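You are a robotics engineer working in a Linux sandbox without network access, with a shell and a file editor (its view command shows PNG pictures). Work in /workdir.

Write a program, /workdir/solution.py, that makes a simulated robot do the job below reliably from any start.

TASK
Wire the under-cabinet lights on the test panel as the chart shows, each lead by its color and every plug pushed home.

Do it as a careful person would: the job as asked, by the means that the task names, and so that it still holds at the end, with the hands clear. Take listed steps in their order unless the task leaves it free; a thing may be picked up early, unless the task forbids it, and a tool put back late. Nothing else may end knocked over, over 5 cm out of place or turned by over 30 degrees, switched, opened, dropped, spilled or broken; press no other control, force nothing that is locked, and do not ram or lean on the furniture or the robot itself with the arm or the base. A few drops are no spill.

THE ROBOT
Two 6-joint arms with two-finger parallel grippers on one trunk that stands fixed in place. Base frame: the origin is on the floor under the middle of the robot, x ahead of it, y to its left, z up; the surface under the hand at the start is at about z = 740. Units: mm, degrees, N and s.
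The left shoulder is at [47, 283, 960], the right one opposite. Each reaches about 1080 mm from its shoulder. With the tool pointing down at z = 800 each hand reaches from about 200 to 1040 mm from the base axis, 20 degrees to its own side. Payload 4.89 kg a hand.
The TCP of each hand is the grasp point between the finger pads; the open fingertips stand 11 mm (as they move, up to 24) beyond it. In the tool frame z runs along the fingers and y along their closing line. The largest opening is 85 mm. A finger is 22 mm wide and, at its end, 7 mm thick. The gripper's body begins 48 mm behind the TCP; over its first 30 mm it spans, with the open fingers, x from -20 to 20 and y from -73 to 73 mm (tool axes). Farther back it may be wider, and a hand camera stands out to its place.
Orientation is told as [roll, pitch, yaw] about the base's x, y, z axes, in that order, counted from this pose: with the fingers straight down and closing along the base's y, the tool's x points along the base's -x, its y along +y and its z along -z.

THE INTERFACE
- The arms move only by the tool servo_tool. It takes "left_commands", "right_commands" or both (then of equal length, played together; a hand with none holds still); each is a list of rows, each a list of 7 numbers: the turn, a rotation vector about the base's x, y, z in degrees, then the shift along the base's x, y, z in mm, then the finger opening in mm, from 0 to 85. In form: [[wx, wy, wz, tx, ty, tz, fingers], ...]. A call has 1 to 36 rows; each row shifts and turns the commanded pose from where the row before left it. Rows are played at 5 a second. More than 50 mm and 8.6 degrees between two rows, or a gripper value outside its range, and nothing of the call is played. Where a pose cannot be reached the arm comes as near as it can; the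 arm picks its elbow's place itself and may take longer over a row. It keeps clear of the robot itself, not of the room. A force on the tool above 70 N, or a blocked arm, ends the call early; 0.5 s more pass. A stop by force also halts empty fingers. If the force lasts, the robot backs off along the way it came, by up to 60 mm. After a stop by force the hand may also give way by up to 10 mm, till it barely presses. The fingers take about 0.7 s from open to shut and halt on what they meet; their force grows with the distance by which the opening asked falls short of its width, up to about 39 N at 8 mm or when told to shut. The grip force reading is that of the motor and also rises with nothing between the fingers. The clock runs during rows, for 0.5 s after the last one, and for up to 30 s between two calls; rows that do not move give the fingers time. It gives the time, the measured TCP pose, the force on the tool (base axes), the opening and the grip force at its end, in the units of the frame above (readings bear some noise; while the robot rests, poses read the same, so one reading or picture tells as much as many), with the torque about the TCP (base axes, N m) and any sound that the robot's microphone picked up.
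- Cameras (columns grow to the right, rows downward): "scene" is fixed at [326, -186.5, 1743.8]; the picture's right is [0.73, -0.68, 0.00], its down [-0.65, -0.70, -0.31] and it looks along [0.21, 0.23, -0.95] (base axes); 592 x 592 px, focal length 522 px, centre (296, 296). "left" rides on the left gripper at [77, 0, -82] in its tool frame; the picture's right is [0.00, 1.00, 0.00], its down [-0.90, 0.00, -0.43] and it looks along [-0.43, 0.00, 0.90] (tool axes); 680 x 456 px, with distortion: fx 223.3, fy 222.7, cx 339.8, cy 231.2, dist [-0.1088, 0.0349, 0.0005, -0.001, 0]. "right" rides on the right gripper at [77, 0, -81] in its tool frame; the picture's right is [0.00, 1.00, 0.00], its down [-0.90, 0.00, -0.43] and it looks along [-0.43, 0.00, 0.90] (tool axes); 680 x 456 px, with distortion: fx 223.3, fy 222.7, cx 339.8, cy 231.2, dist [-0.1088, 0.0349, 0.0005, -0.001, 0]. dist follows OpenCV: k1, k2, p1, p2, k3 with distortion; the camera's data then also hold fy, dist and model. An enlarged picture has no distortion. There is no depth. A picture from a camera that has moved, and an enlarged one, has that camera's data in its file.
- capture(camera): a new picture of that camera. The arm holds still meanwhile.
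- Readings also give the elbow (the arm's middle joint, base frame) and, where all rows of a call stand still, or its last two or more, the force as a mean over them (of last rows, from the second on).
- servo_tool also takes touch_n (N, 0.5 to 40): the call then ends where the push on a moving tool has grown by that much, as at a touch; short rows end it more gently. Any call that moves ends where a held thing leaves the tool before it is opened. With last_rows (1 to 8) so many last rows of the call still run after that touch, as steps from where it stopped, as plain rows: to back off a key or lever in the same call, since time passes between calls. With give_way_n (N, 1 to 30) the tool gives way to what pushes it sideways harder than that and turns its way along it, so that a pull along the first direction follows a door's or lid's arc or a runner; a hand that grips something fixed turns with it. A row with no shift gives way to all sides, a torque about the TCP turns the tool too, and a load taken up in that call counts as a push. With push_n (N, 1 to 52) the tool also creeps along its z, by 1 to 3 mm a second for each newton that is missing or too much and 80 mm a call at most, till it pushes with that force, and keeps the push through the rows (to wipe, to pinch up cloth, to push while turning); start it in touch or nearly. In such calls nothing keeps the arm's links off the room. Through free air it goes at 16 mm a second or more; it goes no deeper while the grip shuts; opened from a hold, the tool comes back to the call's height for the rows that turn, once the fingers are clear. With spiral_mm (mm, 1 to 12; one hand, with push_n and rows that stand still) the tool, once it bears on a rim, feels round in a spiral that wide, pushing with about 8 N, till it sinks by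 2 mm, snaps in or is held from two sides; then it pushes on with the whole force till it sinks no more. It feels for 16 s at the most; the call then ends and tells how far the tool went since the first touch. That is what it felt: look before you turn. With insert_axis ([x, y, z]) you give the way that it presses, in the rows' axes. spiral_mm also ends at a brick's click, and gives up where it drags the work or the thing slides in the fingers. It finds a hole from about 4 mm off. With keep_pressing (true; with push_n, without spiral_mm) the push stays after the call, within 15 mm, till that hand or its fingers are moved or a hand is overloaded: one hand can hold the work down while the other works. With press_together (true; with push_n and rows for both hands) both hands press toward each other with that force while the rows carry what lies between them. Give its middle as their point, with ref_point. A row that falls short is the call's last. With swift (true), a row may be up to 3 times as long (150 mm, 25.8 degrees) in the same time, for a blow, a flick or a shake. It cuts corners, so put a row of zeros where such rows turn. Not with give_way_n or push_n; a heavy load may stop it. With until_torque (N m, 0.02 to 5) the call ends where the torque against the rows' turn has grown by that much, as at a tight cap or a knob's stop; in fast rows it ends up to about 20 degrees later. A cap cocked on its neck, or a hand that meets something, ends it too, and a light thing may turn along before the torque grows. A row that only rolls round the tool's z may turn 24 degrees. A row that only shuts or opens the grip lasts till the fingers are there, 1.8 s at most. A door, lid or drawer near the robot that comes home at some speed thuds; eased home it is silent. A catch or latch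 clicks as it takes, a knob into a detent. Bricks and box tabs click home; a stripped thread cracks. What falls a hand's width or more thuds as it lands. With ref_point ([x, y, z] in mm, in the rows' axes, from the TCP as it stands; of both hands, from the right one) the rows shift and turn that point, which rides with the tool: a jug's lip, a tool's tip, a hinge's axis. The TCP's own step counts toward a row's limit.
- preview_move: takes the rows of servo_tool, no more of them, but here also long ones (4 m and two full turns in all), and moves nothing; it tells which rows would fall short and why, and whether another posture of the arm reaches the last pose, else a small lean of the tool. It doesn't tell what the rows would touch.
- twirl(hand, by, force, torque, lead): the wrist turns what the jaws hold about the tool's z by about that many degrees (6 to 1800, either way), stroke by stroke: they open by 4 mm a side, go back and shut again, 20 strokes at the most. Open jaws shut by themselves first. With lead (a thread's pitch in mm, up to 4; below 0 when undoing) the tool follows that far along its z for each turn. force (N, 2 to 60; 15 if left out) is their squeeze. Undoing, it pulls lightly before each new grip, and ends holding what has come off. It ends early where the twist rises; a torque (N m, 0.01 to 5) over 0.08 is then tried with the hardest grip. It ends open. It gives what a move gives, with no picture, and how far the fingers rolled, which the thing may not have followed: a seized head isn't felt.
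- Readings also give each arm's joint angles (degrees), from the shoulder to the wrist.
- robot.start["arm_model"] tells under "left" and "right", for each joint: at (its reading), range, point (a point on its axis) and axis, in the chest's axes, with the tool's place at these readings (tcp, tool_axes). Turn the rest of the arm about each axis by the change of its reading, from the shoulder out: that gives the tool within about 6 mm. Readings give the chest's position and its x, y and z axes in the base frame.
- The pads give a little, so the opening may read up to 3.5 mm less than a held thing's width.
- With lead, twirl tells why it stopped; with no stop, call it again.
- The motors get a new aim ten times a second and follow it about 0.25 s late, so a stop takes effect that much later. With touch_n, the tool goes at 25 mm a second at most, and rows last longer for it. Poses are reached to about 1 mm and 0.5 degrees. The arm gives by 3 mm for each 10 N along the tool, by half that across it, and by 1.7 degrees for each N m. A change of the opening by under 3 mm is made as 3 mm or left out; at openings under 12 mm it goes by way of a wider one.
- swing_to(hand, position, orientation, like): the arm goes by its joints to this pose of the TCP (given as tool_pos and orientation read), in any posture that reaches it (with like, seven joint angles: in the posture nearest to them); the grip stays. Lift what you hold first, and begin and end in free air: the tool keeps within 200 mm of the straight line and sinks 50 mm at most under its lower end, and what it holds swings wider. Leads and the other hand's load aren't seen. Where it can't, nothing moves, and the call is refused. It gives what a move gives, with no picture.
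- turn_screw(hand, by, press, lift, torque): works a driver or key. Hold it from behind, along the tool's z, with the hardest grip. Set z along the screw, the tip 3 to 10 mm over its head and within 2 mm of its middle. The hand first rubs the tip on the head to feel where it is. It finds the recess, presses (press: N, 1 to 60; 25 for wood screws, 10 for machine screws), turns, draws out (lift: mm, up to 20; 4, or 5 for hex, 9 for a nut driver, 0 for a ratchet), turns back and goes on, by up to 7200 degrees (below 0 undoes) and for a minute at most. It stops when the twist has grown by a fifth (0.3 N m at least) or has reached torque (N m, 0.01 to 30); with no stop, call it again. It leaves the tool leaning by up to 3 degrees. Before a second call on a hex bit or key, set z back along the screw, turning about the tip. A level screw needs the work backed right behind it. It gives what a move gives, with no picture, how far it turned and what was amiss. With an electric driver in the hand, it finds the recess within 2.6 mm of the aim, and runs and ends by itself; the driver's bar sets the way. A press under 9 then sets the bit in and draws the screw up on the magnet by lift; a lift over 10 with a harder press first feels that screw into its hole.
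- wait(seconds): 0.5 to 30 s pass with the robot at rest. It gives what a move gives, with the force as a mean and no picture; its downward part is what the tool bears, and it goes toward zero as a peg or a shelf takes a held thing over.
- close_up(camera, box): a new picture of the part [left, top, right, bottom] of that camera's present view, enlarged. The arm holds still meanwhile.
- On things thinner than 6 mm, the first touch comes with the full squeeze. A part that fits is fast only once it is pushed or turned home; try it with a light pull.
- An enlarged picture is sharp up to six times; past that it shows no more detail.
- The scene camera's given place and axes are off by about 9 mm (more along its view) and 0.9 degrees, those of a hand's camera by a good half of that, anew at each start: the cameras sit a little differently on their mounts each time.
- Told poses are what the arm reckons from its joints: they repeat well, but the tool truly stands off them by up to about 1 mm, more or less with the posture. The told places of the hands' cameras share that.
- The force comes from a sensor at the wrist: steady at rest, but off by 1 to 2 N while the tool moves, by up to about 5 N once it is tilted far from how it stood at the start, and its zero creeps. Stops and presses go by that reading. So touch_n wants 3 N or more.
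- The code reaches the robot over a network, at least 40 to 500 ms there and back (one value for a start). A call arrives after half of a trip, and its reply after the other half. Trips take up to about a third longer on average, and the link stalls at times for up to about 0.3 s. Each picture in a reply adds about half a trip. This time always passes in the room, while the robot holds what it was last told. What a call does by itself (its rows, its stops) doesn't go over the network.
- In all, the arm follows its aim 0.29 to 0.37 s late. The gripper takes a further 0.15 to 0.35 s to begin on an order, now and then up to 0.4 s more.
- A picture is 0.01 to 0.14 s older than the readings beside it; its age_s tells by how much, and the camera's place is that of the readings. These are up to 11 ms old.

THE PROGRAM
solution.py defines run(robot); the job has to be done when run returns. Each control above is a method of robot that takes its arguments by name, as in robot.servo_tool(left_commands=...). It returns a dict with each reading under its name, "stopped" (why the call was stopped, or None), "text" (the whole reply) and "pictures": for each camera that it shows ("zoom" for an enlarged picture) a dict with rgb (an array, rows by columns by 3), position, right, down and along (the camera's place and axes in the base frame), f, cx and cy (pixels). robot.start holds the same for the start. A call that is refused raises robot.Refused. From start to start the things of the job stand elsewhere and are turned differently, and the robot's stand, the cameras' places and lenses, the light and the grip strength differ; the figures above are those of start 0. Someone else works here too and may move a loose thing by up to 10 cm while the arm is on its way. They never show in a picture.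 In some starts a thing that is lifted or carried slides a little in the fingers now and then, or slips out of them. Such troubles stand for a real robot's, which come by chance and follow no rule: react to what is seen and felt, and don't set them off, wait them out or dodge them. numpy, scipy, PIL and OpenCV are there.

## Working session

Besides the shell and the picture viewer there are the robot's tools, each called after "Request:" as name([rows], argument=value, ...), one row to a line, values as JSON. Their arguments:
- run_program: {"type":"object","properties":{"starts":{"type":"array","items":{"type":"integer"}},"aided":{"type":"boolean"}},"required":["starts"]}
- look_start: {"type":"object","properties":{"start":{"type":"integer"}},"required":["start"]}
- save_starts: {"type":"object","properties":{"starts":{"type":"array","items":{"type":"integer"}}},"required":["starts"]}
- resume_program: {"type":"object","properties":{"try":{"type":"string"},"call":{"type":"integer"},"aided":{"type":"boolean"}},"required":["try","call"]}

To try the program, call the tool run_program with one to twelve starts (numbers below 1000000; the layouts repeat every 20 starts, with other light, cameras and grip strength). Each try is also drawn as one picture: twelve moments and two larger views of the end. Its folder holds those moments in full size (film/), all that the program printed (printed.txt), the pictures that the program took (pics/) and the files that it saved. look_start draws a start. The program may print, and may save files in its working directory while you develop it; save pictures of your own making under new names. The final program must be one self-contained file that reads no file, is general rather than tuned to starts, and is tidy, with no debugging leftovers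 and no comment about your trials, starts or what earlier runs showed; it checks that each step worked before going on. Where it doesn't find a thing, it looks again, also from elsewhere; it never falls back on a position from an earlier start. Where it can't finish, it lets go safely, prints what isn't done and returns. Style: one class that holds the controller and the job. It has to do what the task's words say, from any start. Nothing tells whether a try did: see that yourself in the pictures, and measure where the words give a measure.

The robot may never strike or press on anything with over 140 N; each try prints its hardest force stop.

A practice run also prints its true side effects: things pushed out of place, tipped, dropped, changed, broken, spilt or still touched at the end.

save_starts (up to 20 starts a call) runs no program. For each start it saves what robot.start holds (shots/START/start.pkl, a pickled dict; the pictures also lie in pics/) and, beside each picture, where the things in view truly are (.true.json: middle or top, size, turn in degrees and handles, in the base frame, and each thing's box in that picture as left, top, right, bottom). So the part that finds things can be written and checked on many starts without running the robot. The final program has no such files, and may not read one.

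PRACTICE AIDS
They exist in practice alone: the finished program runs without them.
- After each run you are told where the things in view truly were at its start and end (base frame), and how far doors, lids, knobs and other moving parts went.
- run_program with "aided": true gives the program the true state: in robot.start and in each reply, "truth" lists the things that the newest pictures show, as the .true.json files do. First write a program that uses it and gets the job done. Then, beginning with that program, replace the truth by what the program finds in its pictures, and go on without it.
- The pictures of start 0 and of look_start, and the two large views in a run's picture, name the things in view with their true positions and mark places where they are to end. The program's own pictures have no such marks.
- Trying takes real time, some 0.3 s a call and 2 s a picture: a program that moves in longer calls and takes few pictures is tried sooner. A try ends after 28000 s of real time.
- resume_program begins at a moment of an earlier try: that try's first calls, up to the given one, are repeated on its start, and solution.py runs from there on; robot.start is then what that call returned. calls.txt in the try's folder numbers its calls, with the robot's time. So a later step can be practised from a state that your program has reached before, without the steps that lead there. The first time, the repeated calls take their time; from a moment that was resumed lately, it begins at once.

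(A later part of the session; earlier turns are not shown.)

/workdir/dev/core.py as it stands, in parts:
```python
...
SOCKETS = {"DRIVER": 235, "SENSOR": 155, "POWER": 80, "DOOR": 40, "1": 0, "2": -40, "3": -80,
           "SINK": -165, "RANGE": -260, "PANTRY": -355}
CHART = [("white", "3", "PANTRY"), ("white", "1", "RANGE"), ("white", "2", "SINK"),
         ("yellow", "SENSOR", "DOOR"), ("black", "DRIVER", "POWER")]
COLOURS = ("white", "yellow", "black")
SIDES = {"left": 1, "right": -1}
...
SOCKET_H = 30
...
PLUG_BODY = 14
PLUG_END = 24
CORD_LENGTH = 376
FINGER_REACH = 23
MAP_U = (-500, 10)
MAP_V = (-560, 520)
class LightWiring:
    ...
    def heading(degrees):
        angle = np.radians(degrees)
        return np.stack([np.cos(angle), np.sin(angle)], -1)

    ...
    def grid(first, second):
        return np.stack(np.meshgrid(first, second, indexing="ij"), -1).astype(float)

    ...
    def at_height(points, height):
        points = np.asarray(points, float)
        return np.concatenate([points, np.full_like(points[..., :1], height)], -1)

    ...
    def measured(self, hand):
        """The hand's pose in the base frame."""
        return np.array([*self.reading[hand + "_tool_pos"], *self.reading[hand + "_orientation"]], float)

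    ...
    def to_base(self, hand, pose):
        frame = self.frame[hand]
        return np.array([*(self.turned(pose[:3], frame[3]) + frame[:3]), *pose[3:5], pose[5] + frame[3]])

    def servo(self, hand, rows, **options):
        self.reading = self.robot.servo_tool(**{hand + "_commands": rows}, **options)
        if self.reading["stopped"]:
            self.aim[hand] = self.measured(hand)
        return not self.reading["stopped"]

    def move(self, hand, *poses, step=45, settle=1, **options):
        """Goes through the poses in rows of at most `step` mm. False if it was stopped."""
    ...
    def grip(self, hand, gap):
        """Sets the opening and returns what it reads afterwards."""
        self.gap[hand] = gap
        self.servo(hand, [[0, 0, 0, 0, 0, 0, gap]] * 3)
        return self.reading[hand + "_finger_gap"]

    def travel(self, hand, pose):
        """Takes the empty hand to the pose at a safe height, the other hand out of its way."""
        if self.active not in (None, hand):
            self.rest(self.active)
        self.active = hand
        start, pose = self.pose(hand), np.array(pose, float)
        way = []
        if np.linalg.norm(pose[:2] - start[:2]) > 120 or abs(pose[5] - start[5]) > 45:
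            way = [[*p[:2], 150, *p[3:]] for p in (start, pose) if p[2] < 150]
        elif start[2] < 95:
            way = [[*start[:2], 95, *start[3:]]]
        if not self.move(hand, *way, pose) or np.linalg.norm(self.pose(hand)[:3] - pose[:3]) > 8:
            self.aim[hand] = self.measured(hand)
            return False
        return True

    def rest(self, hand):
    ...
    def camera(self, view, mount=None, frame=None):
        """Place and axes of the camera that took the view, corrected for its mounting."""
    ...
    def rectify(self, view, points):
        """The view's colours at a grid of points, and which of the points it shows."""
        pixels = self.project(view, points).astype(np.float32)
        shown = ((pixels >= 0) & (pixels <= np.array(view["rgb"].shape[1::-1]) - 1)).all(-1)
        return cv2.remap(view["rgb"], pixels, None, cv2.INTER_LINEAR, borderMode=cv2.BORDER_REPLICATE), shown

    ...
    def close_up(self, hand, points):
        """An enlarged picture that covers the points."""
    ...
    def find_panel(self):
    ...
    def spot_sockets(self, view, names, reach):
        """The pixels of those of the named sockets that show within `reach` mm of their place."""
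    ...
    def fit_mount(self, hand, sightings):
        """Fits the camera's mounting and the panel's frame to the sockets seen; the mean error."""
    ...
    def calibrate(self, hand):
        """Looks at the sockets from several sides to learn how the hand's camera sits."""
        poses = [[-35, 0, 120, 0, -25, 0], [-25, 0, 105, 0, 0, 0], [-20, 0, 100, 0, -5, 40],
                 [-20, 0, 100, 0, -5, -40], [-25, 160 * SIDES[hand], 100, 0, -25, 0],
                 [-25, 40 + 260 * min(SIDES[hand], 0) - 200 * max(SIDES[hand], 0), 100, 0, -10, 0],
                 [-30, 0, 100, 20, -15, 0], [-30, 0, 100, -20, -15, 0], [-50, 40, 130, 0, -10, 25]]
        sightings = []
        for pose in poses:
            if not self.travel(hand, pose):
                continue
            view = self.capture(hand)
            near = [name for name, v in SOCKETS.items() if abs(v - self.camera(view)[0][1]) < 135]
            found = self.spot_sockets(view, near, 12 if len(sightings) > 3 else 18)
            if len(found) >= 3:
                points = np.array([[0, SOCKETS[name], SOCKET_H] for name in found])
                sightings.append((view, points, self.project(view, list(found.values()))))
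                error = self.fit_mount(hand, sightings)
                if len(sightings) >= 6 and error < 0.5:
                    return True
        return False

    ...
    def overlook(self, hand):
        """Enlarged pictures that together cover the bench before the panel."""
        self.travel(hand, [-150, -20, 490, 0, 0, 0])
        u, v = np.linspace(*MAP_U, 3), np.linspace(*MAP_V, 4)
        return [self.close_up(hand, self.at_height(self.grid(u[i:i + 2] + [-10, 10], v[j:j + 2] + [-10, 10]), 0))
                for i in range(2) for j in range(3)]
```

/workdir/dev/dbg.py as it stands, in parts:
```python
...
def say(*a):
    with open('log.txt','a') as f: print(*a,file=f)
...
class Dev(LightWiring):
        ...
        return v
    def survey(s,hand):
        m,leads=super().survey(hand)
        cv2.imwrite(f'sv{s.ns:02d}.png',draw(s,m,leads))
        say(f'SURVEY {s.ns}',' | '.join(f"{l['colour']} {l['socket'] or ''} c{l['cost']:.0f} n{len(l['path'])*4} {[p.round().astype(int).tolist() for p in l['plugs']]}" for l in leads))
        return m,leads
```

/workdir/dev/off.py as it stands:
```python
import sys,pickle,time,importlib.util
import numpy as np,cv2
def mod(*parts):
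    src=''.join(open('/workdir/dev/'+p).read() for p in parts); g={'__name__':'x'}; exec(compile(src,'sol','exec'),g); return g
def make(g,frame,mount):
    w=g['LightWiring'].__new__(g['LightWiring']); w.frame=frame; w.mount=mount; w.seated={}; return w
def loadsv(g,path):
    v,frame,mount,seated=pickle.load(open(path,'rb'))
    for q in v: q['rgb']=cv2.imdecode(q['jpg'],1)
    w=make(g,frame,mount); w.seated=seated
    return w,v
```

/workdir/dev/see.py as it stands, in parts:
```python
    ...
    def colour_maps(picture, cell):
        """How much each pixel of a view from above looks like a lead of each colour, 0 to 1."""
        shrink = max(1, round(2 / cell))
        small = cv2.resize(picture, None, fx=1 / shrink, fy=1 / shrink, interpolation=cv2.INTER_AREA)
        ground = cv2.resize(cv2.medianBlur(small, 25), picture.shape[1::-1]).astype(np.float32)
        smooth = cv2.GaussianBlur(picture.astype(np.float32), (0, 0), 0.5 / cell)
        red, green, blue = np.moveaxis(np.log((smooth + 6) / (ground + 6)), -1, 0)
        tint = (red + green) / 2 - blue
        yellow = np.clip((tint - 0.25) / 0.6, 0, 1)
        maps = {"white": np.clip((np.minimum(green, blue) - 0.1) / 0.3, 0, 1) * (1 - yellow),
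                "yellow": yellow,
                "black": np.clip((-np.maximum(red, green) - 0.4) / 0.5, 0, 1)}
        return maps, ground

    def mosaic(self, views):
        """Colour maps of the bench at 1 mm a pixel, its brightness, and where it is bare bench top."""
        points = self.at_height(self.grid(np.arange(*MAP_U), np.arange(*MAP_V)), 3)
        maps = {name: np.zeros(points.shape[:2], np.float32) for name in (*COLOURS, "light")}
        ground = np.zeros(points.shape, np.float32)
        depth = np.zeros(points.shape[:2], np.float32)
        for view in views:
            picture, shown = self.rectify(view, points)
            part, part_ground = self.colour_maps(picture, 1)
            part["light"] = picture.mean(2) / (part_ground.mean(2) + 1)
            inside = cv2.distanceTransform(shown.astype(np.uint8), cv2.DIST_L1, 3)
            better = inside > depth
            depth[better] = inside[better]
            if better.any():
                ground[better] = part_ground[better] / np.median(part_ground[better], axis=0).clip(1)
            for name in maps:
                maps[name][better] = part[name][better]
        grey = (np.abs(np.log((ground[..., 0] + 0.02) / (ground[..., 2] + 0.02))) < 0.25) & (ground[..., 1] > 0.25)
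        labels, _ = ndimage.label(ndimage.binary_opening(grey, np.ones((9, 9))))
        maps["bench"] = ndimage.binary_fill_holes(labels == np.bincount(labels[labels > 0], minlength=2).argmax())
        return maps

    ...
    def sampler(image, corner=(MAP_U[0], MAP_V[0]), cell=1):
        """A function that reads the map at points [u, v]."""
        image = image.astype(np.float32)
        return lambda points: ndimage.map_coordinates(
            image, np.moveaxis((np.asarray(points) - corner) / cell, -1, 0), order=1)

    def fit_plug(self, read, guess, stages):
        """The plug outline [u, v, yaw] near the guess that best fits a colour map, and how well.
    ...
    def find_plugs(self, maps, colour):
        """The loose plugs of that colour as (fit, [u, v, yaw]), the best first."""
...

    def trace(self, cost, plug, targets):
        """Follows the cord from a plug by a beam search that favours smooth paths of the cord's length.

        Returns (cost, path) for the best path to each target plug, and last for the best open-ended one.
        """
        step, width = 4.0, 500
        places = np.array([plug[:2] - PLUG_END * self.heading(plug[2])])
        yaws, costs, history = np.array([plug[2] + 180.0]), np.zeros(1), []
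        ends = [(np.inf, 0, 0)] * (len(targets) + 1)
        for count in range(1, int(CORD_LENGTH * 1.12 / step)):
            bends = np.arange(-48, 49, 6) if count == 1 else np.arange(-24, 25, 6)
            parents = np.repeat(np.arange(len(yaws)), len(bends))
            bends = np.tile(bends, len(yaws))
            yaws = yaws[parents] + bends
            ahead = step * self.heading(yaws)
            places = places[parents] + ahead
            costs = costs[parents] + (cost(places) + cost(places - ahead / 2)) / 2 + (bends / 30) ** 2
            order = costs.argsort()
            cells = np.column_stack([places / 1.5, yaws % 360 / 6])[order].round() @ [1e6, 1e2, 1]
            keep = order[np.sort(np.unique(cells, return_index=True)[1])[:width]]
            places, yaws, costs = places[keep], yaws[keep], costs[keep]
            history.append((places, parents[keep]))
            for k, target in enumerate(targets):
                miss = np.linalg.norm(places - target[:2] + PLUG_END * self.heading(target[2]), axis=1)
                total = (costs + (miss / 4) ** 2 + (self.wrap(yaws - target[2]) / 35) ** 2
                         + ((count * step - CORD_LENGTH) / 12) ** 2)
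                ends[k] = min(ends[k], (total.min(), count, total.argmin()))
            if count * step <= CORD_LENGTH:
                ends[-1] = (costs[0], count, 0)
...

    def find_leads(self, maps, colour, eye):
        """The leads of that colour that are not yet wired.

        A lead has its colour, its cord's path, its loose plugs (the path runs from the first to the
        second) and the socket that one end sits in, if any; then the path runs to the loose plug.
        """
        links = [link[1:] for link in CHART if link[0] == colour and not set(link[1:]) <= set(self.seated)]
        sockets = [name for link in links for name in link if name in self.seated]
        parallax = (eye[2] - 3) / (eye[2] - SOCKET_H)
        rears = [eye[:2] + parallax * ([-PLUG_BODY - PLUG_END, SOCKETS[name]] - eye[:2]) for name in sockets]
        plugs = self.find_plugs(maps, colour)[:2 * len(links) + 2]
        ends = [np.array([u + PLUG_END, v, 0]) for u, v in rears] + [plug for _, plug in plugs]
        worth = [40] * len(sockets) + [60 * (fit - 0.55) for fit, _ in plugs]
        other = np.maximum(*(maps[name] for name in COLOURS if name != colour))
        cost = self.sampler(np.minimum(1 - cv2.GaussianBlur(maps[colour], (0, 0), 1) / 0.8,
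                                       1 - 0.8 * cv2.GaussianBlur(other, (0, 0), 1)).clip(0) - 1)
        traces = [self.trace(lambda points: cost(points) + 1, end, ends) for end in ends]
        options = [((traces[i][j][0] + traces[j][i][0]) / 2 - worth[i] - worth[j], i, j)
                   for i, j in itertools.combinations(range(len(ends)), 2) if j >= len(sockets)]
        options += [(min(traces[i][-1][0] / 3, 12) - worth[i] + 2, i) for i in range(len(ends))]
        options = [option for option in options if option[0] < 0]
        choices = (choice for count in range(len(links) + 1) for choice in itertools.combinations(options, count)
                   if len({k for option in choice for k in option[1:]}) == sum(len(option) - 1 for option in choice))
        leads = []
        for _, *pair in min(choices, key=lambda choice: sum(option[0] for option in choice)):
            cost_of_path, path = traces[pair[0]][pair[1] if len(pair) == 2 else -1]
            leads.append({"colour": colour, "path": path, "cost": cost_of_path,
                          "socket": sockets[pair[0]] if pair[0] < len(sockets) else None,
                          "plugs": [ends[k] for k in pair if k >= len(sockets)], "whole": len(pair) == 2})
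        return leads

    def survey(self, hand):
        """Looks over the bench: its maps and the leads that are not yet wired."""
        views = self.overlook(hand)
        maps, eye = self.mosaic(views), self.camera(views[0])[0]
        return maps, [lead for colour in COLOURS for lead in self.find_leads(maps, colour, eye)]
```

View /workdir/pics/a.png

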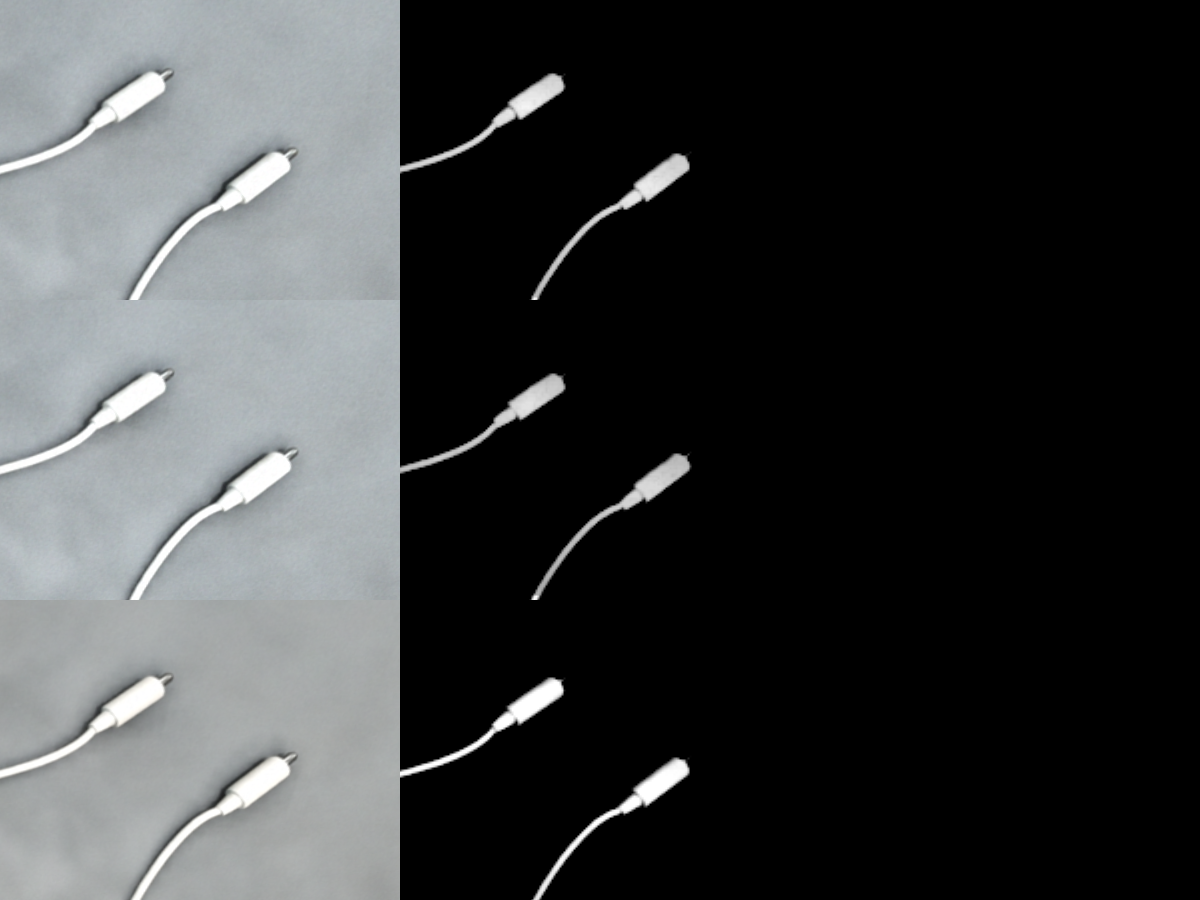

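```bash
cd /workdir; python3 - <<'EOF'
import re
s=open('dev/see.py').read()
s=s.replace('''        maps = {"white": np.clip((np.minimum(green, blue) - 0.1) / 0.3, 0, 1) * (1 - yellow),''','''        headroom = np.clip(0.8 * np.log(256 / (ground.max(2) + 6)), 0.1, 0.4)
        maps = {"white": np.clip((np.minimum(green, blue) / headroom - 0.25) / 0.75, 0, 1) * (1 - yellow),''')
s=s.replace('''        maps = {name: np.zeros(points.shape[:2], np.float32) for name in (*COLOURS, "light")}''','''        maps = {name: np.zeros(points.shape[:2], np.float32) for name in COLOURS}''')
s=s.replace('''            part["light"] = picture.mean(2) / (part_ground.mean(2) + 1)\n''','')
s=s.replace('at 1 mm a pixel, its brightness, and where','at 1 mm a pixel, and where')
s=s.replace('''            keep = order[np.sort(np.unique(cells, return_index=True)[1])[:width]]
''','''            keep = order[np.sort(np.unique(cells, return_index=True)[1])]
            keep = keep[costs[keep] < costs[keep[0]] + 20]
            patches = (places[keep] // 12) @ [1e3, 1]
            order = patches.argsort(kind="stable")
            rank = np.arange(len(keep)) - np.searchsorted(patches[order], patches[order])
            keep = keep[np.sort(order[rank < 12])[:width]]
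''')
s=s.replace('step, width = 4.0, 500','step, width = 4.0, 600')
i=s.index('    def find_leads(')
s=s[:i]+'''    def find_leads(self, maps, colour, eye):
        """The leads of that colour. Each has its cord's path, the sockets that it sits in, its loose
        plugs, and whether both of its ends were seen. The path runs through the ends in that order."""
        links = [link[1:] for link in CHART if link[0] == colour]
        sockets = [name for link in links for name in link if name in self.seated]
        parallax = (eye[2] - 3) / (eye[2] - SOCKET_H)
        rears = [eye[:2] + parallax * ([-PLUG_BODY - PLUG_END, SOCKETS[name]] - eye[:2]) for name in sockets]
        ends = [np.array([u + PLUG_END, v, 0]) for u, v in rears]
        plugs = [(fit, plug) for fit, plug in self.find_plugs(maps, colour)
                 if all(np.linalg.norm(plug[:2] - end[:2]) > 14 for end in ends)]
        plugs = plugs[:2 * len(links) - len(sockets) + 2]
        ends += [plug for _, plug in plugs]
        worth = [40] * len(sockets) + [60 * (fit - 0.45) for fit, _ in plugs]
        other = np.maximum(*(maps[name] for name in COLOURS if name != colour))
        support = self.sampler(np.maximum(cv2.GaussianBlur(maps[colour], (0, 0), 1) / 0.8,
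                                          0.8 * cv2.GaussianBlur(other, (0, 0), 1)).clip(0, 1))
        traces = [self.trace(support, end, ends) for end in ends]

        def lead(*pair):
            cost, path = traces[pair[0]][pair[1] if len(pair) == 2 else -1]
            if len(pair) == 2 and traces[pair[1]][pair[0]][0] < cost:
                cost, path = traces[pair[1]][pair[0]][0], traces[pair[1]][pair[0]][1][::-1]
            gain = sum(worth[k] for k in pair) - (cost if len(pair) == 2 else 14 + min(cost / 4, 12))
            return {"colour": colour, "path": path, "cost": cost, "gain": gain, "ends": pair, "whole": len(pair) == 2,
                    "sockets": [sockets[k] for k in pair if k < len(sockets)],
                    "plugs": [ends[k] for k in pair if k >= len(sockets)]}

        wired = [lead(*map(sockets.index, link)) for link in links if set(link) <= set(sockets)]
        open_ends = [k for k in range(len(ends)) if all(k not in done["ends"] for done in wired)]
        options = [lead(k) for k in open_ends]
        options += [lead(i, j) for i, j in itertools.combinations(open_ends, 2) if j >= len(sockets)]
        options = [option for option in options if option["gain"] > 0]
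        choices = [choice for count in range(len(links) - len(wired) + 1)
                   for choice in itertools.combinations(options, count)
                   if all(set(a["ends"]).isdisjoint(b["ends"]) for a, b in itertools.combinations(choice, 2))]
        return wired + list(max(choices, key=lambda choice: sum(option["gain"] for option in choice)))

    def survey(self):
        """Looks over the bench, from elsewhere too if an end of a lead is missing: its maps and the leads."""
        best = None
        for hand, pose in ((self.active, [-150, -20, 490, 0, 0, 0]), ("right", [-120, -170, 450, 0, 0, 0]),
                           ("left", [-120, 130, 450, 0, 0, 0])):
            self.travel(hand, pose)
            views = self.overlook(hand)
            maps, eye = self.mosaic(views), self.camera(views[0])[0]
            leads = [lead for colour in COLOURS for lead in self.find_leads(maps, colour, eye)]
            count = sum(len(lead["ends"]) for lead in leads)
            if best is None or count > best[0]:
                best = (count, maps, leads)
            if count == len(SOCKETS):
                break
        return best[1:]
'''
s=s.replace('def trace(self, cost, plug, targets):','def trace(self, support, plug, targets):')
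s=s.replace('costs[parents] + (cost(places) + cost(places - ahead / 2)) / 2 + (bends / 30) ** 2','costs[parents] + 1 - (support(places) + support(places - ahead / 2)) / 2 + (bends / 30) ** 2')
open('dev/see.py','w').write(s)

s=open('dev/core.py').read()
s=s.replace('''        self.travel(hand, [-150, -20, 490, 0, 0, 0])
        u, v =''','''        u, v =''')
s=s.replace('''        if self.reading["stopped"]:
            self.aim[hand] = self.measured(hand)
        return not self.reading["stopped"]
''','''        done = not self.reading["stopped"] and "out of reach" not in self.reading["text"]
        if not done:
            self.aim[hand] = self.measured(hand)
        return done
''')
s=s.replace('''        if not self.move(hand, *way, pose) or np.linalg.norm(self.pose(hand)[:3] - pose[:3]) > 8:
            self.aim[hand] = self.measured(hand)
            return False
        return True
''','''        return self.move(hand, *way, pose)

    def reaches(self, hand, *poses):
        """Whether the arm, with the tool pointing down, has the reach and the wrist turn for the poses."""
        base = np.add(self.robot.start["chest position"], self.robot.start["arm_model"][hand]["point"][0])
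        for pose in poses:
            x, y, _, _, _, yaw = self.to_base(hand, np.array(pose, float))
            ahead, inward = x - base[0], (base[1] - y) * SIDES[hand]
            distance = np.hypot(ahead, inward)
            if not 270 < distance < 960:
                return False
            shoulder = np.degrees(np.arctan2(inward, ahead) - np.arcsin(WRIST_OFFSET / distance))
            if abs(shoulder + SIDES[hand] * yaw) > 168:
                return False
        return True

    def hands_for(self, v):
        """Both hands, first the one that best serves that part of the bench."""
        return sorted(SIDES, key=lambda hand: -SIDES[hand] * (v + self.frame[hand][1]) - 100 * (hand == self.active))
''')
s=s.replace('FINGER_REACH = 23\n','FINGER_REACH = 23.5\nWRIST_OFFSET = 133\n')
s=s.replace("if len(sightings) >= 6 and error < 0.5:\n                    return True\n        return False","return len(sightings) >= 5 and error < 0.5").replace("                error = self.fit_mount(hand, sightings)\n                return","                error = self.fit_mount(hand, sightings)\n        return")
open('dev/core.py','w').write(s)

s=open('dev/dbg.py').read()
s=s.replace("def survey(s,hand):\n        m,leads=super().survey(hand)","def survey(s):\n        m,leads=super().survey()").replace("{l['socket'] or ''}","{'>'.join(l['sockets'])}")
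open('dev/dbg.py','w').write(s)
EOF
cat > dev/t6.py <<'EOF'
import sys,glob; sys.path.insert(0,'dev')
from off import *
g=mod('core.py','see.py','dbg.py')
for f in sys.argv[1:]:
    w,v=loadsv(g,f); t=time.time()
    m=w.mosaic(v); eye=w.camera(v[0])[0]
    leads=[l for c in g['COLOURS'] for l in w.find_leads(m,c,eye)]
    print(f[5:],sum(len(l['ends']) for l in leads),round(time.time()-t,1),' '.join(f"{l['colour'][0]}{'>'.join(l['sockets'])}:c{l['cost']:.0f}/g{l['gain']:.0f}/n{len(l['path'])*4}" for l in leads))
    cv2.imwrite('pics/last.png',g['draw'](w,m,leads))
EOF
python3 dev/t6.py runs/006*/sv*.pkl
cat > dev/tail_x.py <<'EOF'

def run(robot):
    w=Dev(robot); w.find_panel(); h='left'
    w.calibrate(h); w.frame['right']=w.frame[h]
    m,leads=w.survey()
    p=min((p for l in leads if l['colour']=='white' for p in l['plugs']),key=lambda p:abs(p[1]))
    a=p[:2]-2*w.heading(p[2]); yaw=p[2]; w.gap[h]=24
    w.travel(h,[*a,110,0,0,yaw])
    say(robot.preview_move(left_commands=[[0,0,0,-340,380,0,24],[0,0,0,900,0,0,24]])['text'])
    v=w.close_up(h,w.at_height(a+w.grid([-45,45],[-45,45]),6))
    pts=a+w.grid(*[np.arange(-50,50,.5)]*2); pic,_=w.rectify(v,w.at_height(pts,6)); maps,_=w.colour_maps(pic,.5)
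    q,sc=w.fit_plug(w.sampler(maps['white'],pts[0,0],.5),p,[(6,1,10,2),(1,.25,2,.5)]); say(p,q,sc)
    a=q[:2]-2*w.heading(q[2]); yaw=q[2]
    w.move(h,[*a,32,0,0,yaw],step=25); w.move(h,[*a,15,0,0,yaw],step=2,touch_n=3); z=w.pose(h)[2]+1.3
    w.move(h,[*a,z,0,0,yaw]); w.grip(h,0); z=w.pose(h)[2]
    w.move(h,[*a,85,0,0,yaw],[-45,0,85,0,0,0],step=25)
    for dy,dz,mode in [(0,0,'s'),(0,0,'p'),(1,0,'m'),(2,0,'m'),(0,1,'m'),(0,-1,'m'),(0,2,'m'),(0,-2,'m'),(3,0,'s'),(0,3,'s'),(-2,-3,'s'),(6,0,'s')]:
        say('TEST',dy,dz,mode)
        w.move(h,[-36,dy,z+24+dz,0,0,0],step=10,settle=2)
        v=w.close_up(h,w.grid([-70,20],[-25,25])@np.array([[1,0,0],[0,1,0]])+[0,0,30]); say(w.spot_sockets(v,['1'],4))
        w.move(h,[-28,dy,z+24+dz,0,0,0],step=4)
        if mode=='m':
            w.move(h,[-10,dy,z+24+dz,0,0,0],step=1.5,touch_n=22)
        else:
            w.servo(h,[[0]*7]*3,push_n=24,insert_axis=[1,0,0],**({'spiral_mm':4} if mode=='s' else {}))
        w.servo(h,[[0]*7]*3)
        w.aim[h]=w.measured(h); q=w.pose(h)
        for k in (2,4,6): w.move(h,[q[0]-k,q[1],q[2],0,0,0],step=1,settle=3)
        w.move(h,[-36,q[1],q[2],0,0,0],step=2)
        w.aim[h]=w.measured(h)
EOF
cat dev/core.py dev/see.py dev/dbg.py dev/tail_x.py > solution.py
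```

```text
006_start3/sv01.pkl 10 4.1 w:c3/g53/n376 w:c2/g51/n376 w:c3/g46/n376 y:c2/g43/n372 b:c3/g35/n372
006_start3/sv02.pkl 10 3.7 w:c3/g52/n376 w:c3/g47/n372 w:c3/g45/n376 y:c2/g46/n372 b:c2/g39/n372
006_start3/sv03.pkl 10 3.3 w:c3/g54/n376 w:c4/g42/n372 w:c3/g47/n376 y:c2/g44/n372 b:c2/g40/n372
006_start3/sv04.pkl 10 5.9 w:c2/g54/n376 w:c3/g42/n372 w:c3/g47/n376 y:c2/g45/n372 b:c3/g28/n368
006_start3/sv05.pkl 10 4.5 w:c2/g53/n372 w:c3/g46/n372 w:c3/g43/n372 y:c2/g44/n372 b:c3/g28/n368
006_start5/sv01.pkl 10 4.7 w:c3/g48/n376 w:c2/g49/n376 w:c3/g39/n376 y:c4/g39/n372 b:c2/g37/n372
006_start5/sv02.pkl 10 3.7 w:c4/g48/n376 w:c7/g37/n372 w:c3/g46/n380 y:c4/g38/n372 b:c2/g38/n372
006_start5/sv03.pkl 10 3.8 w:c3/g48/n376 w:c5/g38/n372 w:c3/g46/n380 y:c3/g40/n372 b:c2/g37/n372
006_start5/sv04.pkl 10 3.5 w:c4/g48/n376 w:c7/g38/n372 w:c4/g47/n380 y:c2/g41/n368 b:c4/g26/n372
006_start5/sv05.pkl 10 5.0 w:c4/g44/n372 w:c3/g45/n372 w:c4/g42/n380 y:c2/g39/n372 b:c2/g26/n372
```

Request:
run_program(starts=[13])

```text
start 13: the program ran to its end; ended at 273 s after 145 calls; force stops 0; side effects: li white a is still touched; picture: runs/007_start13/film.png
truly, at the start (base frame, mm): white link lead middle [474.0, 292.0, 742.0]; white barrel plug middle [588.0, 314.0, 746.0], turned -101.0 degrees; white barrel plug middle [573.0, 231.0, 746.0], turned -101.0 degrees; black link lead middle [489.0, 93.0, 742.0]; black barrel plug middle [564.0, 181.0, 746.0], turned -61.0 degrees; black barrel plug middle [604.0, 108.0, 746.0], turned -61.0 degrees; white link lead middle [506.0, -30.0, 744.0]; white barrel plug middle [608.0, 23.0, 746.0], turned -84.0 degrees; white barrel plug middle [618.0, -61.0, 746.0], turned -85.0 degrees; yellow link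 lead middle [442.0, -132.0, 743.0]; yellow barrel plug middle [552.0, -114.0, 747.0], turned -108.0 degrees; yellow barrel plug middle [541.0, -197.0, 746.0], turned -101.0 degrees; white link lead middle [509.0, -285.0, 742.0]; white barrel plug middle [624.0, -274.0, 746.0], turned -106.0 degrees; white barrel plug middle [601.0, -355.0, 746.0], turned -106.0 degrees; hot handle middle [494.0, -490.0, 787.0], turned -90.0 degrees
truly, at the end (base frame, mm): white link lead middle [474.0, 292.0, 742.0]; white barrel plug middle [588.0, 314.0, 746.0], turned -101.0 degrees; white barrel plug middle [573.0, 231.0, 746.0], turned -101.0 degrees; black link lead middle [489.0, 93.0, 742.0]; black barrel plug middle [564.0, 181.0, 746.0], turned -61.0 degrees; black barrel plug middle [604.0, 108.0, 746.0], turned -61.0 degrees; white link lead middle [521.0, -18.0, 750.0]; white barrel plug middle [634.0, 39.0, 771.0], turned -90.0 degrees; white barrel plug middle [619.0, -61.0, 746.0], turned -83.0 degrees; yellow link lead middle [444.0, -124.0, 743.0]; yellow barrel plug middle [552.0, -113.0, 747.0], turned -114.0 degrees; yellow barrel plug middle [541.0, -197.0, 746.0], turned -101.0 degrees; white link lead middle [509.0, -285.0, 742.0]; white barrel plug middle [624.0, -274.0, 746.0], turned -106.0 degrees; white barrel plug middle [601.0, -355.0, 746.0], turned -106.0 degrees; wiring chart middle [912.0, 2.0, 873.0], turned -89.0 degrees
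```

```bash
cd /workdir; sed -n '/SURVEY/,$p' runs/007_start13/log.txt | sed 's/; the commanded pose now.*//; s/the force on the tool changed by as much as was asked/touch/' | cut -c1-420
```

```text
SURVEY 1 white  c4 n376 [[-58, -18, 7], [-48, -102, 5]] | white  c2 n376 [[-94, 192, -11], [-79, 275, -9]] | white  c4 n380 [[-42, -318, -15], [-65, -400, -19]] | yellow  c3 n376 [[-116, -156, -17], [-126, -239, -13]] | black  c2 n372 [[-64, 68, 27], [-104, 141, 31]]
  47 l n10 [-60.7, -17.9, 109.6, -0.1, 0.0, 6.7] [-0.3, 0.5, 1.1] gap 23.8 
left hand would fall short: row 1, 2 (row 1: the arm would meet the robot's body; short by 20.0 mm and 0.0 degrees; no clear posture reaches the last pose from here)
[-58. -18.   7.] [-59.25 -17.25   7.  ] 0.8710453100638843
  50 l n5 [-61.3, -17.6, 32.0, -0.1, 0.1, 7.2] [0.3, 0.3, 1.1] gap 23.8 
  52 l n10 [-61.2, -17.6, 24.1, -0.1, 0.0, 7.2] [0.2, 0.1, 0.6] gap 23.8 {'touch_n': 3} stopped in row 6 (left hand): touch
  53 l n2 [-61.9, -16.7, 25.0, -0.1, 0.0, 6.7] [0.3, 0.1, -0.2] gap 23.8 
  54 l n3 [-61.9, -16.7, 25.0, -0.1, 0.0, 6.7] [0.4, 0.5, 0.2] gap 12.2 
  56 l n5 [-45.6, 0.4, 84.7, 0.3, 0.0, -0.1] [-0.4, -0.6, -0.8] gap 12.2 
TEST 0 0 s
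  58 l n6 [-36.7, 0.5, 49.2, 0.3, 0.0, -0.1] [0.0, 0.1, 0.5] gap 12.2 
{'1': array([ 0.        , -0.03157854, 29.95325279])}
  60 l n3 [-28.4, 0.4, 49.3, 0.3, 0.0, -0.1] [-0.1, -0.1, 1.0] gap 12.2 
  65 l n3 [-12.8, 0.4, 50.3, 0.7, 4.7, -0.1] [-2.4, -1.6, 0.4] gap 12.2 {'push_n': 24, 'insert_axis': [1, 0, 0], 'spiral_mm': 4} the left tool went since the first touch: [8.4, 0.0, 1.5] heard: snap stopped in row 3 (left hand): it sank and bears again, or is held from two sides; the commanded pose is now the measured one
  67 l n3 [-12.9, 0.4, 50.2, 0.7, 4.6, -0.0] [-1.1, -0.4, 0.5] gap 12.2 
  68 l n5 [-14.7, 0.3, 48.7, 0.0, 0.1, -0.0] [0.1, 0.2, -3.1] gap 12.2 
  70 l n6 [-14.8, 0.3, 48.7, 0.0, -0.2, -0.0] [6.2, 0.1, -4.8] gap 12.2 
  72 l n5 [-16.0, 0.6, 48.5, 0.0, -0.3, -0.0] [8.7, 0.0, -5.6] gap 12.2 
  75 l n10 [-35.4, 0.6, 49.4, 0.0, 0.0, -0.0] [0.5, 0.6, 0.3] gap 12.2  heard: pop
TEST 0 0 p
  77 l n3 [-36.1, -0.0, 49.5, 0.0, 0.0, -0.0] [0.2, 0.9, 0.0] gap 12.2 
{'1': array([ 0.        ,  0.18514776, 30.10788727])}
  78 l n3 [-28.7, -0.5, 49.5, 0.0, 0.0, -0.0] [-0.5, 0.1, 0.3] gap 12.2 
  80 l n3 [-14.1, 0.5, 48.7, 0.2, 0.5, 0.1] [-9.8, 2.9, 0.6] gap 12.2 {'push_n': 24, 'insert_axis': [1, 0, 0]} heard: snap
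  81 l n3 [-14.1, 0.5, 48.7, 0.2, 0.5, 0.1] [-9.1, 2.9, -0.2] gap 12.2 
  83 l n6 [-14.3, 0.6, 48.4, 0.0, -0.3, 0.1] [-2.3, 1.4, -1.2] gap 12.2 
  85 l n5 [-14.4, 0.6, 48.4, -0.1, -0.5, 0.1] [2.2, 0.8, -2.5] gap 12.2 
  87 l n5 [-14.6, 0.6, 48.3, -0.1, -0.8, 0.1] [8.6, 0.1, -3.6] gap 12.2 
  90 l n9 [-33.7, -0.6, 50.0, -0.1, -0.5, 0.1] [0.6, -0.1, 0.5] gap 12.2  heard: pop
TEST 1 0 m
  91 l n3 [-36.1, 1.6, 48.7, 0.1, 0.2, 0.1] [1.0, 0.5, 0.3] gap 12.2 
{'1': array([ 0.        ,  0.26836443, 29.88799047])}
  93 l n4 [-27.9, 1.4, 48.6, 0.1, 0.2, 0.1] [-0.6, 0.0, 0.3] gap 12.2 
  96 l n13 [-14.2, 0.8, 48.9, -0.2, 0.6, -0.2] [-13.8, -1.3, 2.6] gap 12.2 {'touch_n': 22} heard: snap
  98 l n3 [-14.2, 0.8, 48.9, -0.2, 0.6, -0.2] [-13.9, -1.5, 2.6] gap 12.2 
  100 l n5 [-14.4, 0.8, 48.7, -0.2, 0.0, -0.2] [-9.8, -1.5, 1.4] gap 12.2 
  102 l n6 [-14.5, 0.8, 48.6, -0.2, -0.3, -0.2] [-3.9, -1.8, 0.3] gap 12.2 
  103 l n5 [-14.7, 0.8, 48.5, -0.2, -0.6, -0.2] [2.8, -2.3, -1.0] gap 12.2 
  106 l n9 [-32.0, 1.2, 48.3, 0.2, -0.6, 0.3] [0.1, 0.3, -0.1] gap 12.2  heard: pop
TEST 2 0 m
  108 l n3 [-35.5, 1.7, 49.2, -0.1, -0.1, -0.2] [0.7, 0.2, -0.3] gap 12.2 
{'1': array([ 0.        ,  0.18028021, 30.08471918])}
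  109 l n4 [-28.2, 2.1, 49.1, -0.1, -0.1, -0.2] [-0.6, -0.2, -0.5] gap 12.2 
  113 l n13 [-14.2, 0.8, 48.8, -0.2, 0.5, -0.4] [-13.6, -3.6, 1.7] gap 12.2 {'touch_n': 22} heard: snap
  114 l n3 [-14.2, 0.8, 48.8, -0.2, 0.5, -0.4] [-13.6, -3.7, 1.9] gap 12.2 
  116 l n5 [-14.4, 0.6, 48.6, 0.1, 0.1, -0.1] [-7.6, -4.5, 0.5] gap 12.2 
  118 l n6 [-14.5, 0.6, 48.5, 0.1, -0.2, -0.0] [-1.8, -4.3, -0.7] gap 12.2 
  120 l n5 [-14.6, 0.7, 48.5, 0.0, -0.4, -0.1] [2.0, -5.7, -2.1] gap 12.2 
  123 l n9 [-31.6, 2.2, 48.8, 0.3, -0.3, 0.1] [0.7, 0.4, -0.1] gap 12.2  heard: pop
TEST 0 1 m
  124 l n3 [-36.2, -0.6, 49.9, -0.2, -0.3, 0.1] [-0.1, 0.7, -0.1] gap 12.2 
{'1': array([ 0.        , -0.06331491, 29.82933521])}
  126 l n3 [-28.1, 0.3, 50.1, -0.2, -0.3, 0.1] [-1.3, 0.6, -0.3] gap 12.2 
  129 l n14 [-14.2, 0.4, 48.7, -0.1, 0.4, 0.1] [-12.2, 1.7, -0.3] gap 12.2 {'touch_n': 22} heard: snap
  131 l n3 [-14.1, 0.4, 48.7, -0.1, 0.4, 0.1] [-12.3, 1.6, -0.2] gap 12.2 
  133 l n5 [-14.3, 0.3, 48.5, 0.1, -0.1, 0.1] [-8.6, 2.4, -1.0] gap 12.2 
  135 l n6 [-14.4, 0.3, 48.4, 0.1, -0.4, 0.2] [-2.0, 2.3, -4.8] gap 12.2 
  136 l n5 [-14.6, 0.3, 48.3, 0.1, -0.7, 0.2] [4.6, 2.3, -6.4] gap 12.2 
  139 l n9 [-32.1, -0.4, 50.3, 0.0, -0.7, 0.1] [1.0, 0.0, 0.4] gap 12.2  heard: pop
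TEST 0 -1 m
  140 l n3 [-36.1, -0.3, 47.9, 0.1, 0.1, 0.1] [0.4, 0.3, 0.1] gap 12.2 
{'1': array([0.00000000e+00, 4.23717499e-03, 2.99348640e+01])}
  142 l n3 [-27.9, 0.2, 48.0, 0.1, 0.1, 0.1] [-0.1, 0.4, 0.3] gap 12.2 
  146 l n14 [-14.0, 0.4, 48.7, 0.2, 0.6, 0.1] [-13.8, 2.4, 4.3] gap 12.2 {'touch_n': 22} heard: snap
  147 l n3 [-14.0, 0.4, 48.7, 0.2, 0.6, 0.1] [-13.9, 2.4, 4.6] gap 12.2 
  149 l n5 [-14.2, 0.6, 48.5, -0.3, -0.2, -0.2] [-9.6, 3.2, 3.6] gap 12.2 
  151 l n6 [-14.3, 0.6, 48.3, -0.3, -0.5, -0.2] [-3.2, 2.6, 2.2] gap 12.2 
  153 l n5 [-14.5, 0.7, 48.3, -0.3, -0.8, -0.2] [1.8, 1.9, 2.1] gap 12.2 
  156 l n10 [-32.0, -0.0, 48.2, -0.4, -0.6, -0.2] [0.7, 0.4, -0.7] gap 12.2  heard: pop
TEST 0 2 m
  157 l n3 [-35.6, 0.3, 50.4, 0.4, 0.1, 0.1] [0.4, -0.2, 0.2] gap 12.2 
{'1': array([ 0.        , -0.10293245, 29.96322298])}
  159 l n3 [-27.9, -0.0, 50.5, 0.4, 0.2, 0.1] [-0.1, -0.3, -0.1] gap 12.2 
  163 l n14 [-13.9, 0.1, 49.2, 0.3, 0.7, 0.1] [-13.0, 1.7, 0.1] gap 12.2 {'touch_n': 22} heard: snap
  164 l n3 [-13.9, 0.1, 49.2, 0.3, 0.7, 0.1] [-13.0, 1.3, 0.2] gap 12.2 
  166 l n5 [-14.2, 0.3, 48.9, 0.0, -0.1, -0.0] [-5.7, -0.3, -3.9] gap 12.2 
  168 l n6 [-14.3, 0.3, 48.8, -0.1, -0.4, 0.1] [-0.2, -0.1, -6.4] gap 12.2 
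  170 l n5 [-14.2, 0.2, 48.8, 0.0, -0.5, 0.1] [2.6, 1.2, -7.0] gap 12.2 
  173 l n10 [-32.1, -0.2, 50.6, -0.1, -0.6, 0.1] [0.9, 0.8, -0.2] gap 12.2  heard: pop
TEST 0 -2 m
  174 l n3 [-36.2, 0.4, 47.4, 0.1, 0.0, 0.1] [0.6, 0.1, 0.6] gap 12.2 
{'1': array([0.00000000e+00, 2.34661102e-02, 2.99548612e+01])}
  176 l n3 [-28.2, 0.5, 47.2, 0.1, 0.0, 0.1] [0.0, -0.2, 0.0] gap 12.2 
  179 l n14 [-13.9, 0.2, 48.5, 0.2, 0.6, 0.1] [-13.5, 2.3, 4.0] gap 11.9 {'touch_n': 22} heard: snap
  181 l n3 [-13.9, 0.2, 48.5, 0.2, 0.6, 0.1] [-13.2, 2.2, 3.9] gap 11.9 
  183 l n5 [-14.2, 0.6, 48.3, -0.4, -0.1, -0.3] [-8.0, 0.6, 3.7] gap 11.9 
  185 l n6 [-14.4, 0.5, 48.1, -0.2, -0.6, -0.2] [-0.5, 0.3, 2.9] gap 11.9 
  186 l n5 [-14.5, 0.5, 47.8, -0.2, -0.9, -0.3] [4.1, -0.9, 2.5] gap 11.9 
  189 l n10 [-32.3, 0.9, 47.0, -0.2, -0.6, -0.3] [0.4, 0.1, -0.3] gap 11.9  heard: pop
TEST 3 0 s
  191 l n3 [-35.6, 2.8, 49.1, 0.0, 0.1, 0.2] [0.3, -0.2, 0.1] gap 11.9 
{}
  193 l n4 [-28.0, 2.4, 49.2, 0.0, 0.1, 0.2] [-0.5, -0.3, -0.1] gap 11.9 
  202 l n3 [-12.7, 1.0, 49.9, -0.2, 4.6, -1.0] [-2.1, -0.2, 0.9] gap 11.9 {'push_n': 24, 'insert_axis': [1, 0, 0], 'spiral_mm': 4} the left tool went since the first touch: [8.5, 0.1, 1.4] heard: snap stopped in row 3 (left hand): it sank and bears again, or is held from two sides; the commanded pose is now the measured one
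  203 l n3 [-12.8, 0.9, 49.9, -0.2, 4.5, -1.0] [-0.8, 0.2, 0.3] gap 11.9 
  205 l n5 [-14.2, 0.6, 48.5, 0.0, 0.3, 0.1] [-0.5, -0.7, -4.1] gap 11.9 
  207 l n6 [-14.3, 0.6, 48.4, 0.0, 0.0, 0.1] [5.4, -0.8, -4.9] gap 11.9 
  209 l n5 [-14.7, 0.6, 48.4, -0.1, -0.2, 0.1] [8.5, -1.8, -5.9] gap 11.9 
  212 l n10 [-36.1, 0.6, 49.0, 0.0, 0.2, 0.1] [0.4, -0.2, 0.2] gap 11.9  heard: pop
TEST 0 3 s
  213 l n3 [-35.4, 0.2, 52.1, 0.0, 0.2, 0.1] [0.0, -0.7, 0.2] gap 11.9 
{'1': array([ 0.        ,  0.04714251, 30.12618303])}
  215 l n3 [-27.2, -0.1, 52.4, 0.0, 0.2, 0.1] [-0.9, -0.3, -0.5] gap 11.9 
  221 l n3 [-12.2, 0.4, 50.4, 0.0, 4.9, 0.1] [-2.4, 0.0, 0.5] gap 11.9 {'push_n': 24, 'insert_axis': [1, 0, 0], 'spiral_mm': 4} the left tool went since the first touch: [10.9, 0.1, -1.9] heard: snap stopped in row 3 (left hand): it sank and bears again, or is held from two sides; the commanded pose is now the measured one
  222 l n3 [-12.4, 0.4, 50.4, 0.0, 4.9, 0.1] [-1.5, 0.6, -0.1] gap 11.9 
  224 l n5 [-14.3, 0.4, 48.7, 0.0, 0.0, 0.1] [-0.2, 0.7, -4.8] gap 11.9 
  226 l n6 [-14.5, 0.4, 48.6, 0.0, -0.3, 0.1] [5.9, 0.7, -5.5] gap 11.9 
  228 l n5 [-14.8, 0.4, 48.7, -0.1, -0.5, 0.1] [9.1, -0.7, -6.3] gap 11.9 
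  231 l n10 [-36.1, 0.2, 50.0, 0.0, -0.1, 0.1] [0.8, -0.2, -0.3] gap 11.9  heard: pop
TEST -2 -3 s
  232 l n3 [-35.8, -2.2, 45.9, 0.0, -0.1, 0.1] [0.0, -0.3, 0.3] gap 11.9 
{'1': array([ 0.        , -0.1573596 , 29.96997643])}
  234 l n4 [-28.1, -1.9, 45.7, 0.0, -0.1, 0.1] [0.1, -0.5, -0.6] gap 11.9 
  240 l n3 [-12.7, 0.5, 49.6, 0.5, 4.0, -0.1] [-3.8, -0.9, 0.0] gap 11.9 {'push_n': 24, 'insert_axis': [1, 0, 0], 'spiral_mm': 4} the left tool went since the first touch: [10.7, 2.6, 3.9] heard: snap stopped in row 3 (left hand): it sank and bears again, or is held from two sides; the commanded pose is now the measured one
  242 l n3 [-12.7, 0.4, 49.6, 0.6, 3.9, -0.0] [-2.1, 0.0, -0.8] gap 11.9 
  244 l n5 [-14.1, 0.8, 48.3, 0.0, 0.3, -0.0] [-0.1, -0.1, -4.0] gap 11.9 
  246 l n6 [-14.2, 0.8, 48.2, 0.0, 0.0, -0.0] [6.3, 0.0, -5.0] gap 11.9 
  248 l n5 [-15.4, 0.5, 48.3, 0.0, -0.1, 0.1] [9.2, 0.0, -5.7] gap 11.9 
  250 l n10 [-35.0, 0.8, 48.9, 0.0, 0.2, -0.0] [0.7, -0.1, -0.5] gap 11.9  heard: pop
TEST 6 0 s
  252 l n3 [-36.5, 5.5, 49.5, 0.0, 0.2, -0.0] [-0.1, 0.5, -0.1] gap 11.9 
{}
  254 l n4 [-28.3, 5.7, 49.8, 0.0, 0.2, -0.0] [-0.1, 0.1, -0.2] gap 11.9 
  263 l n3 [-12.7, 0.3, 50.2, 0.9, 4.7, -0.1] [-2.9, -0.3, 0.1] gap 11.9 {'push_n': 24, 'insert_axis': [1, 0, 0], 'spiral_mm': 4} the left tool went since the first touch: [10.7, -5.0, 1.2] heard: snap stopped in row 3 (left hand): it sank and bears again, or is held from two sides; the commanded pose is now the measured one
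  264 l n3 [-12.6, 0.2, 50.2, 0.9, 4.8, -0.0] [-1.1, 0.3, -0.2] gap 11.9 
  266 l n5 [-14.1, 0.6, 49.0, 0.0, 0.4, -0.0] [-0.1, 0.3, -4.1] gap 11.9 
  268 l n6 [-14.2, 0.6, 48.8, 0.0, 0.1, -0.0] [6.5, 0.1, -4.8] gap 11.9 
  270 l n5 [-15.2, 0.5, 49.0, 0.0, 0.0, 0.1] [7.4, 1.3, -5.1] gap 11.9 
  273 l n10 [-35.3, -0.1, 50.0, 0.0, 0.3, -0.1] [0.2, -0.2, -0.7] gap 11.9  heard: pop
```

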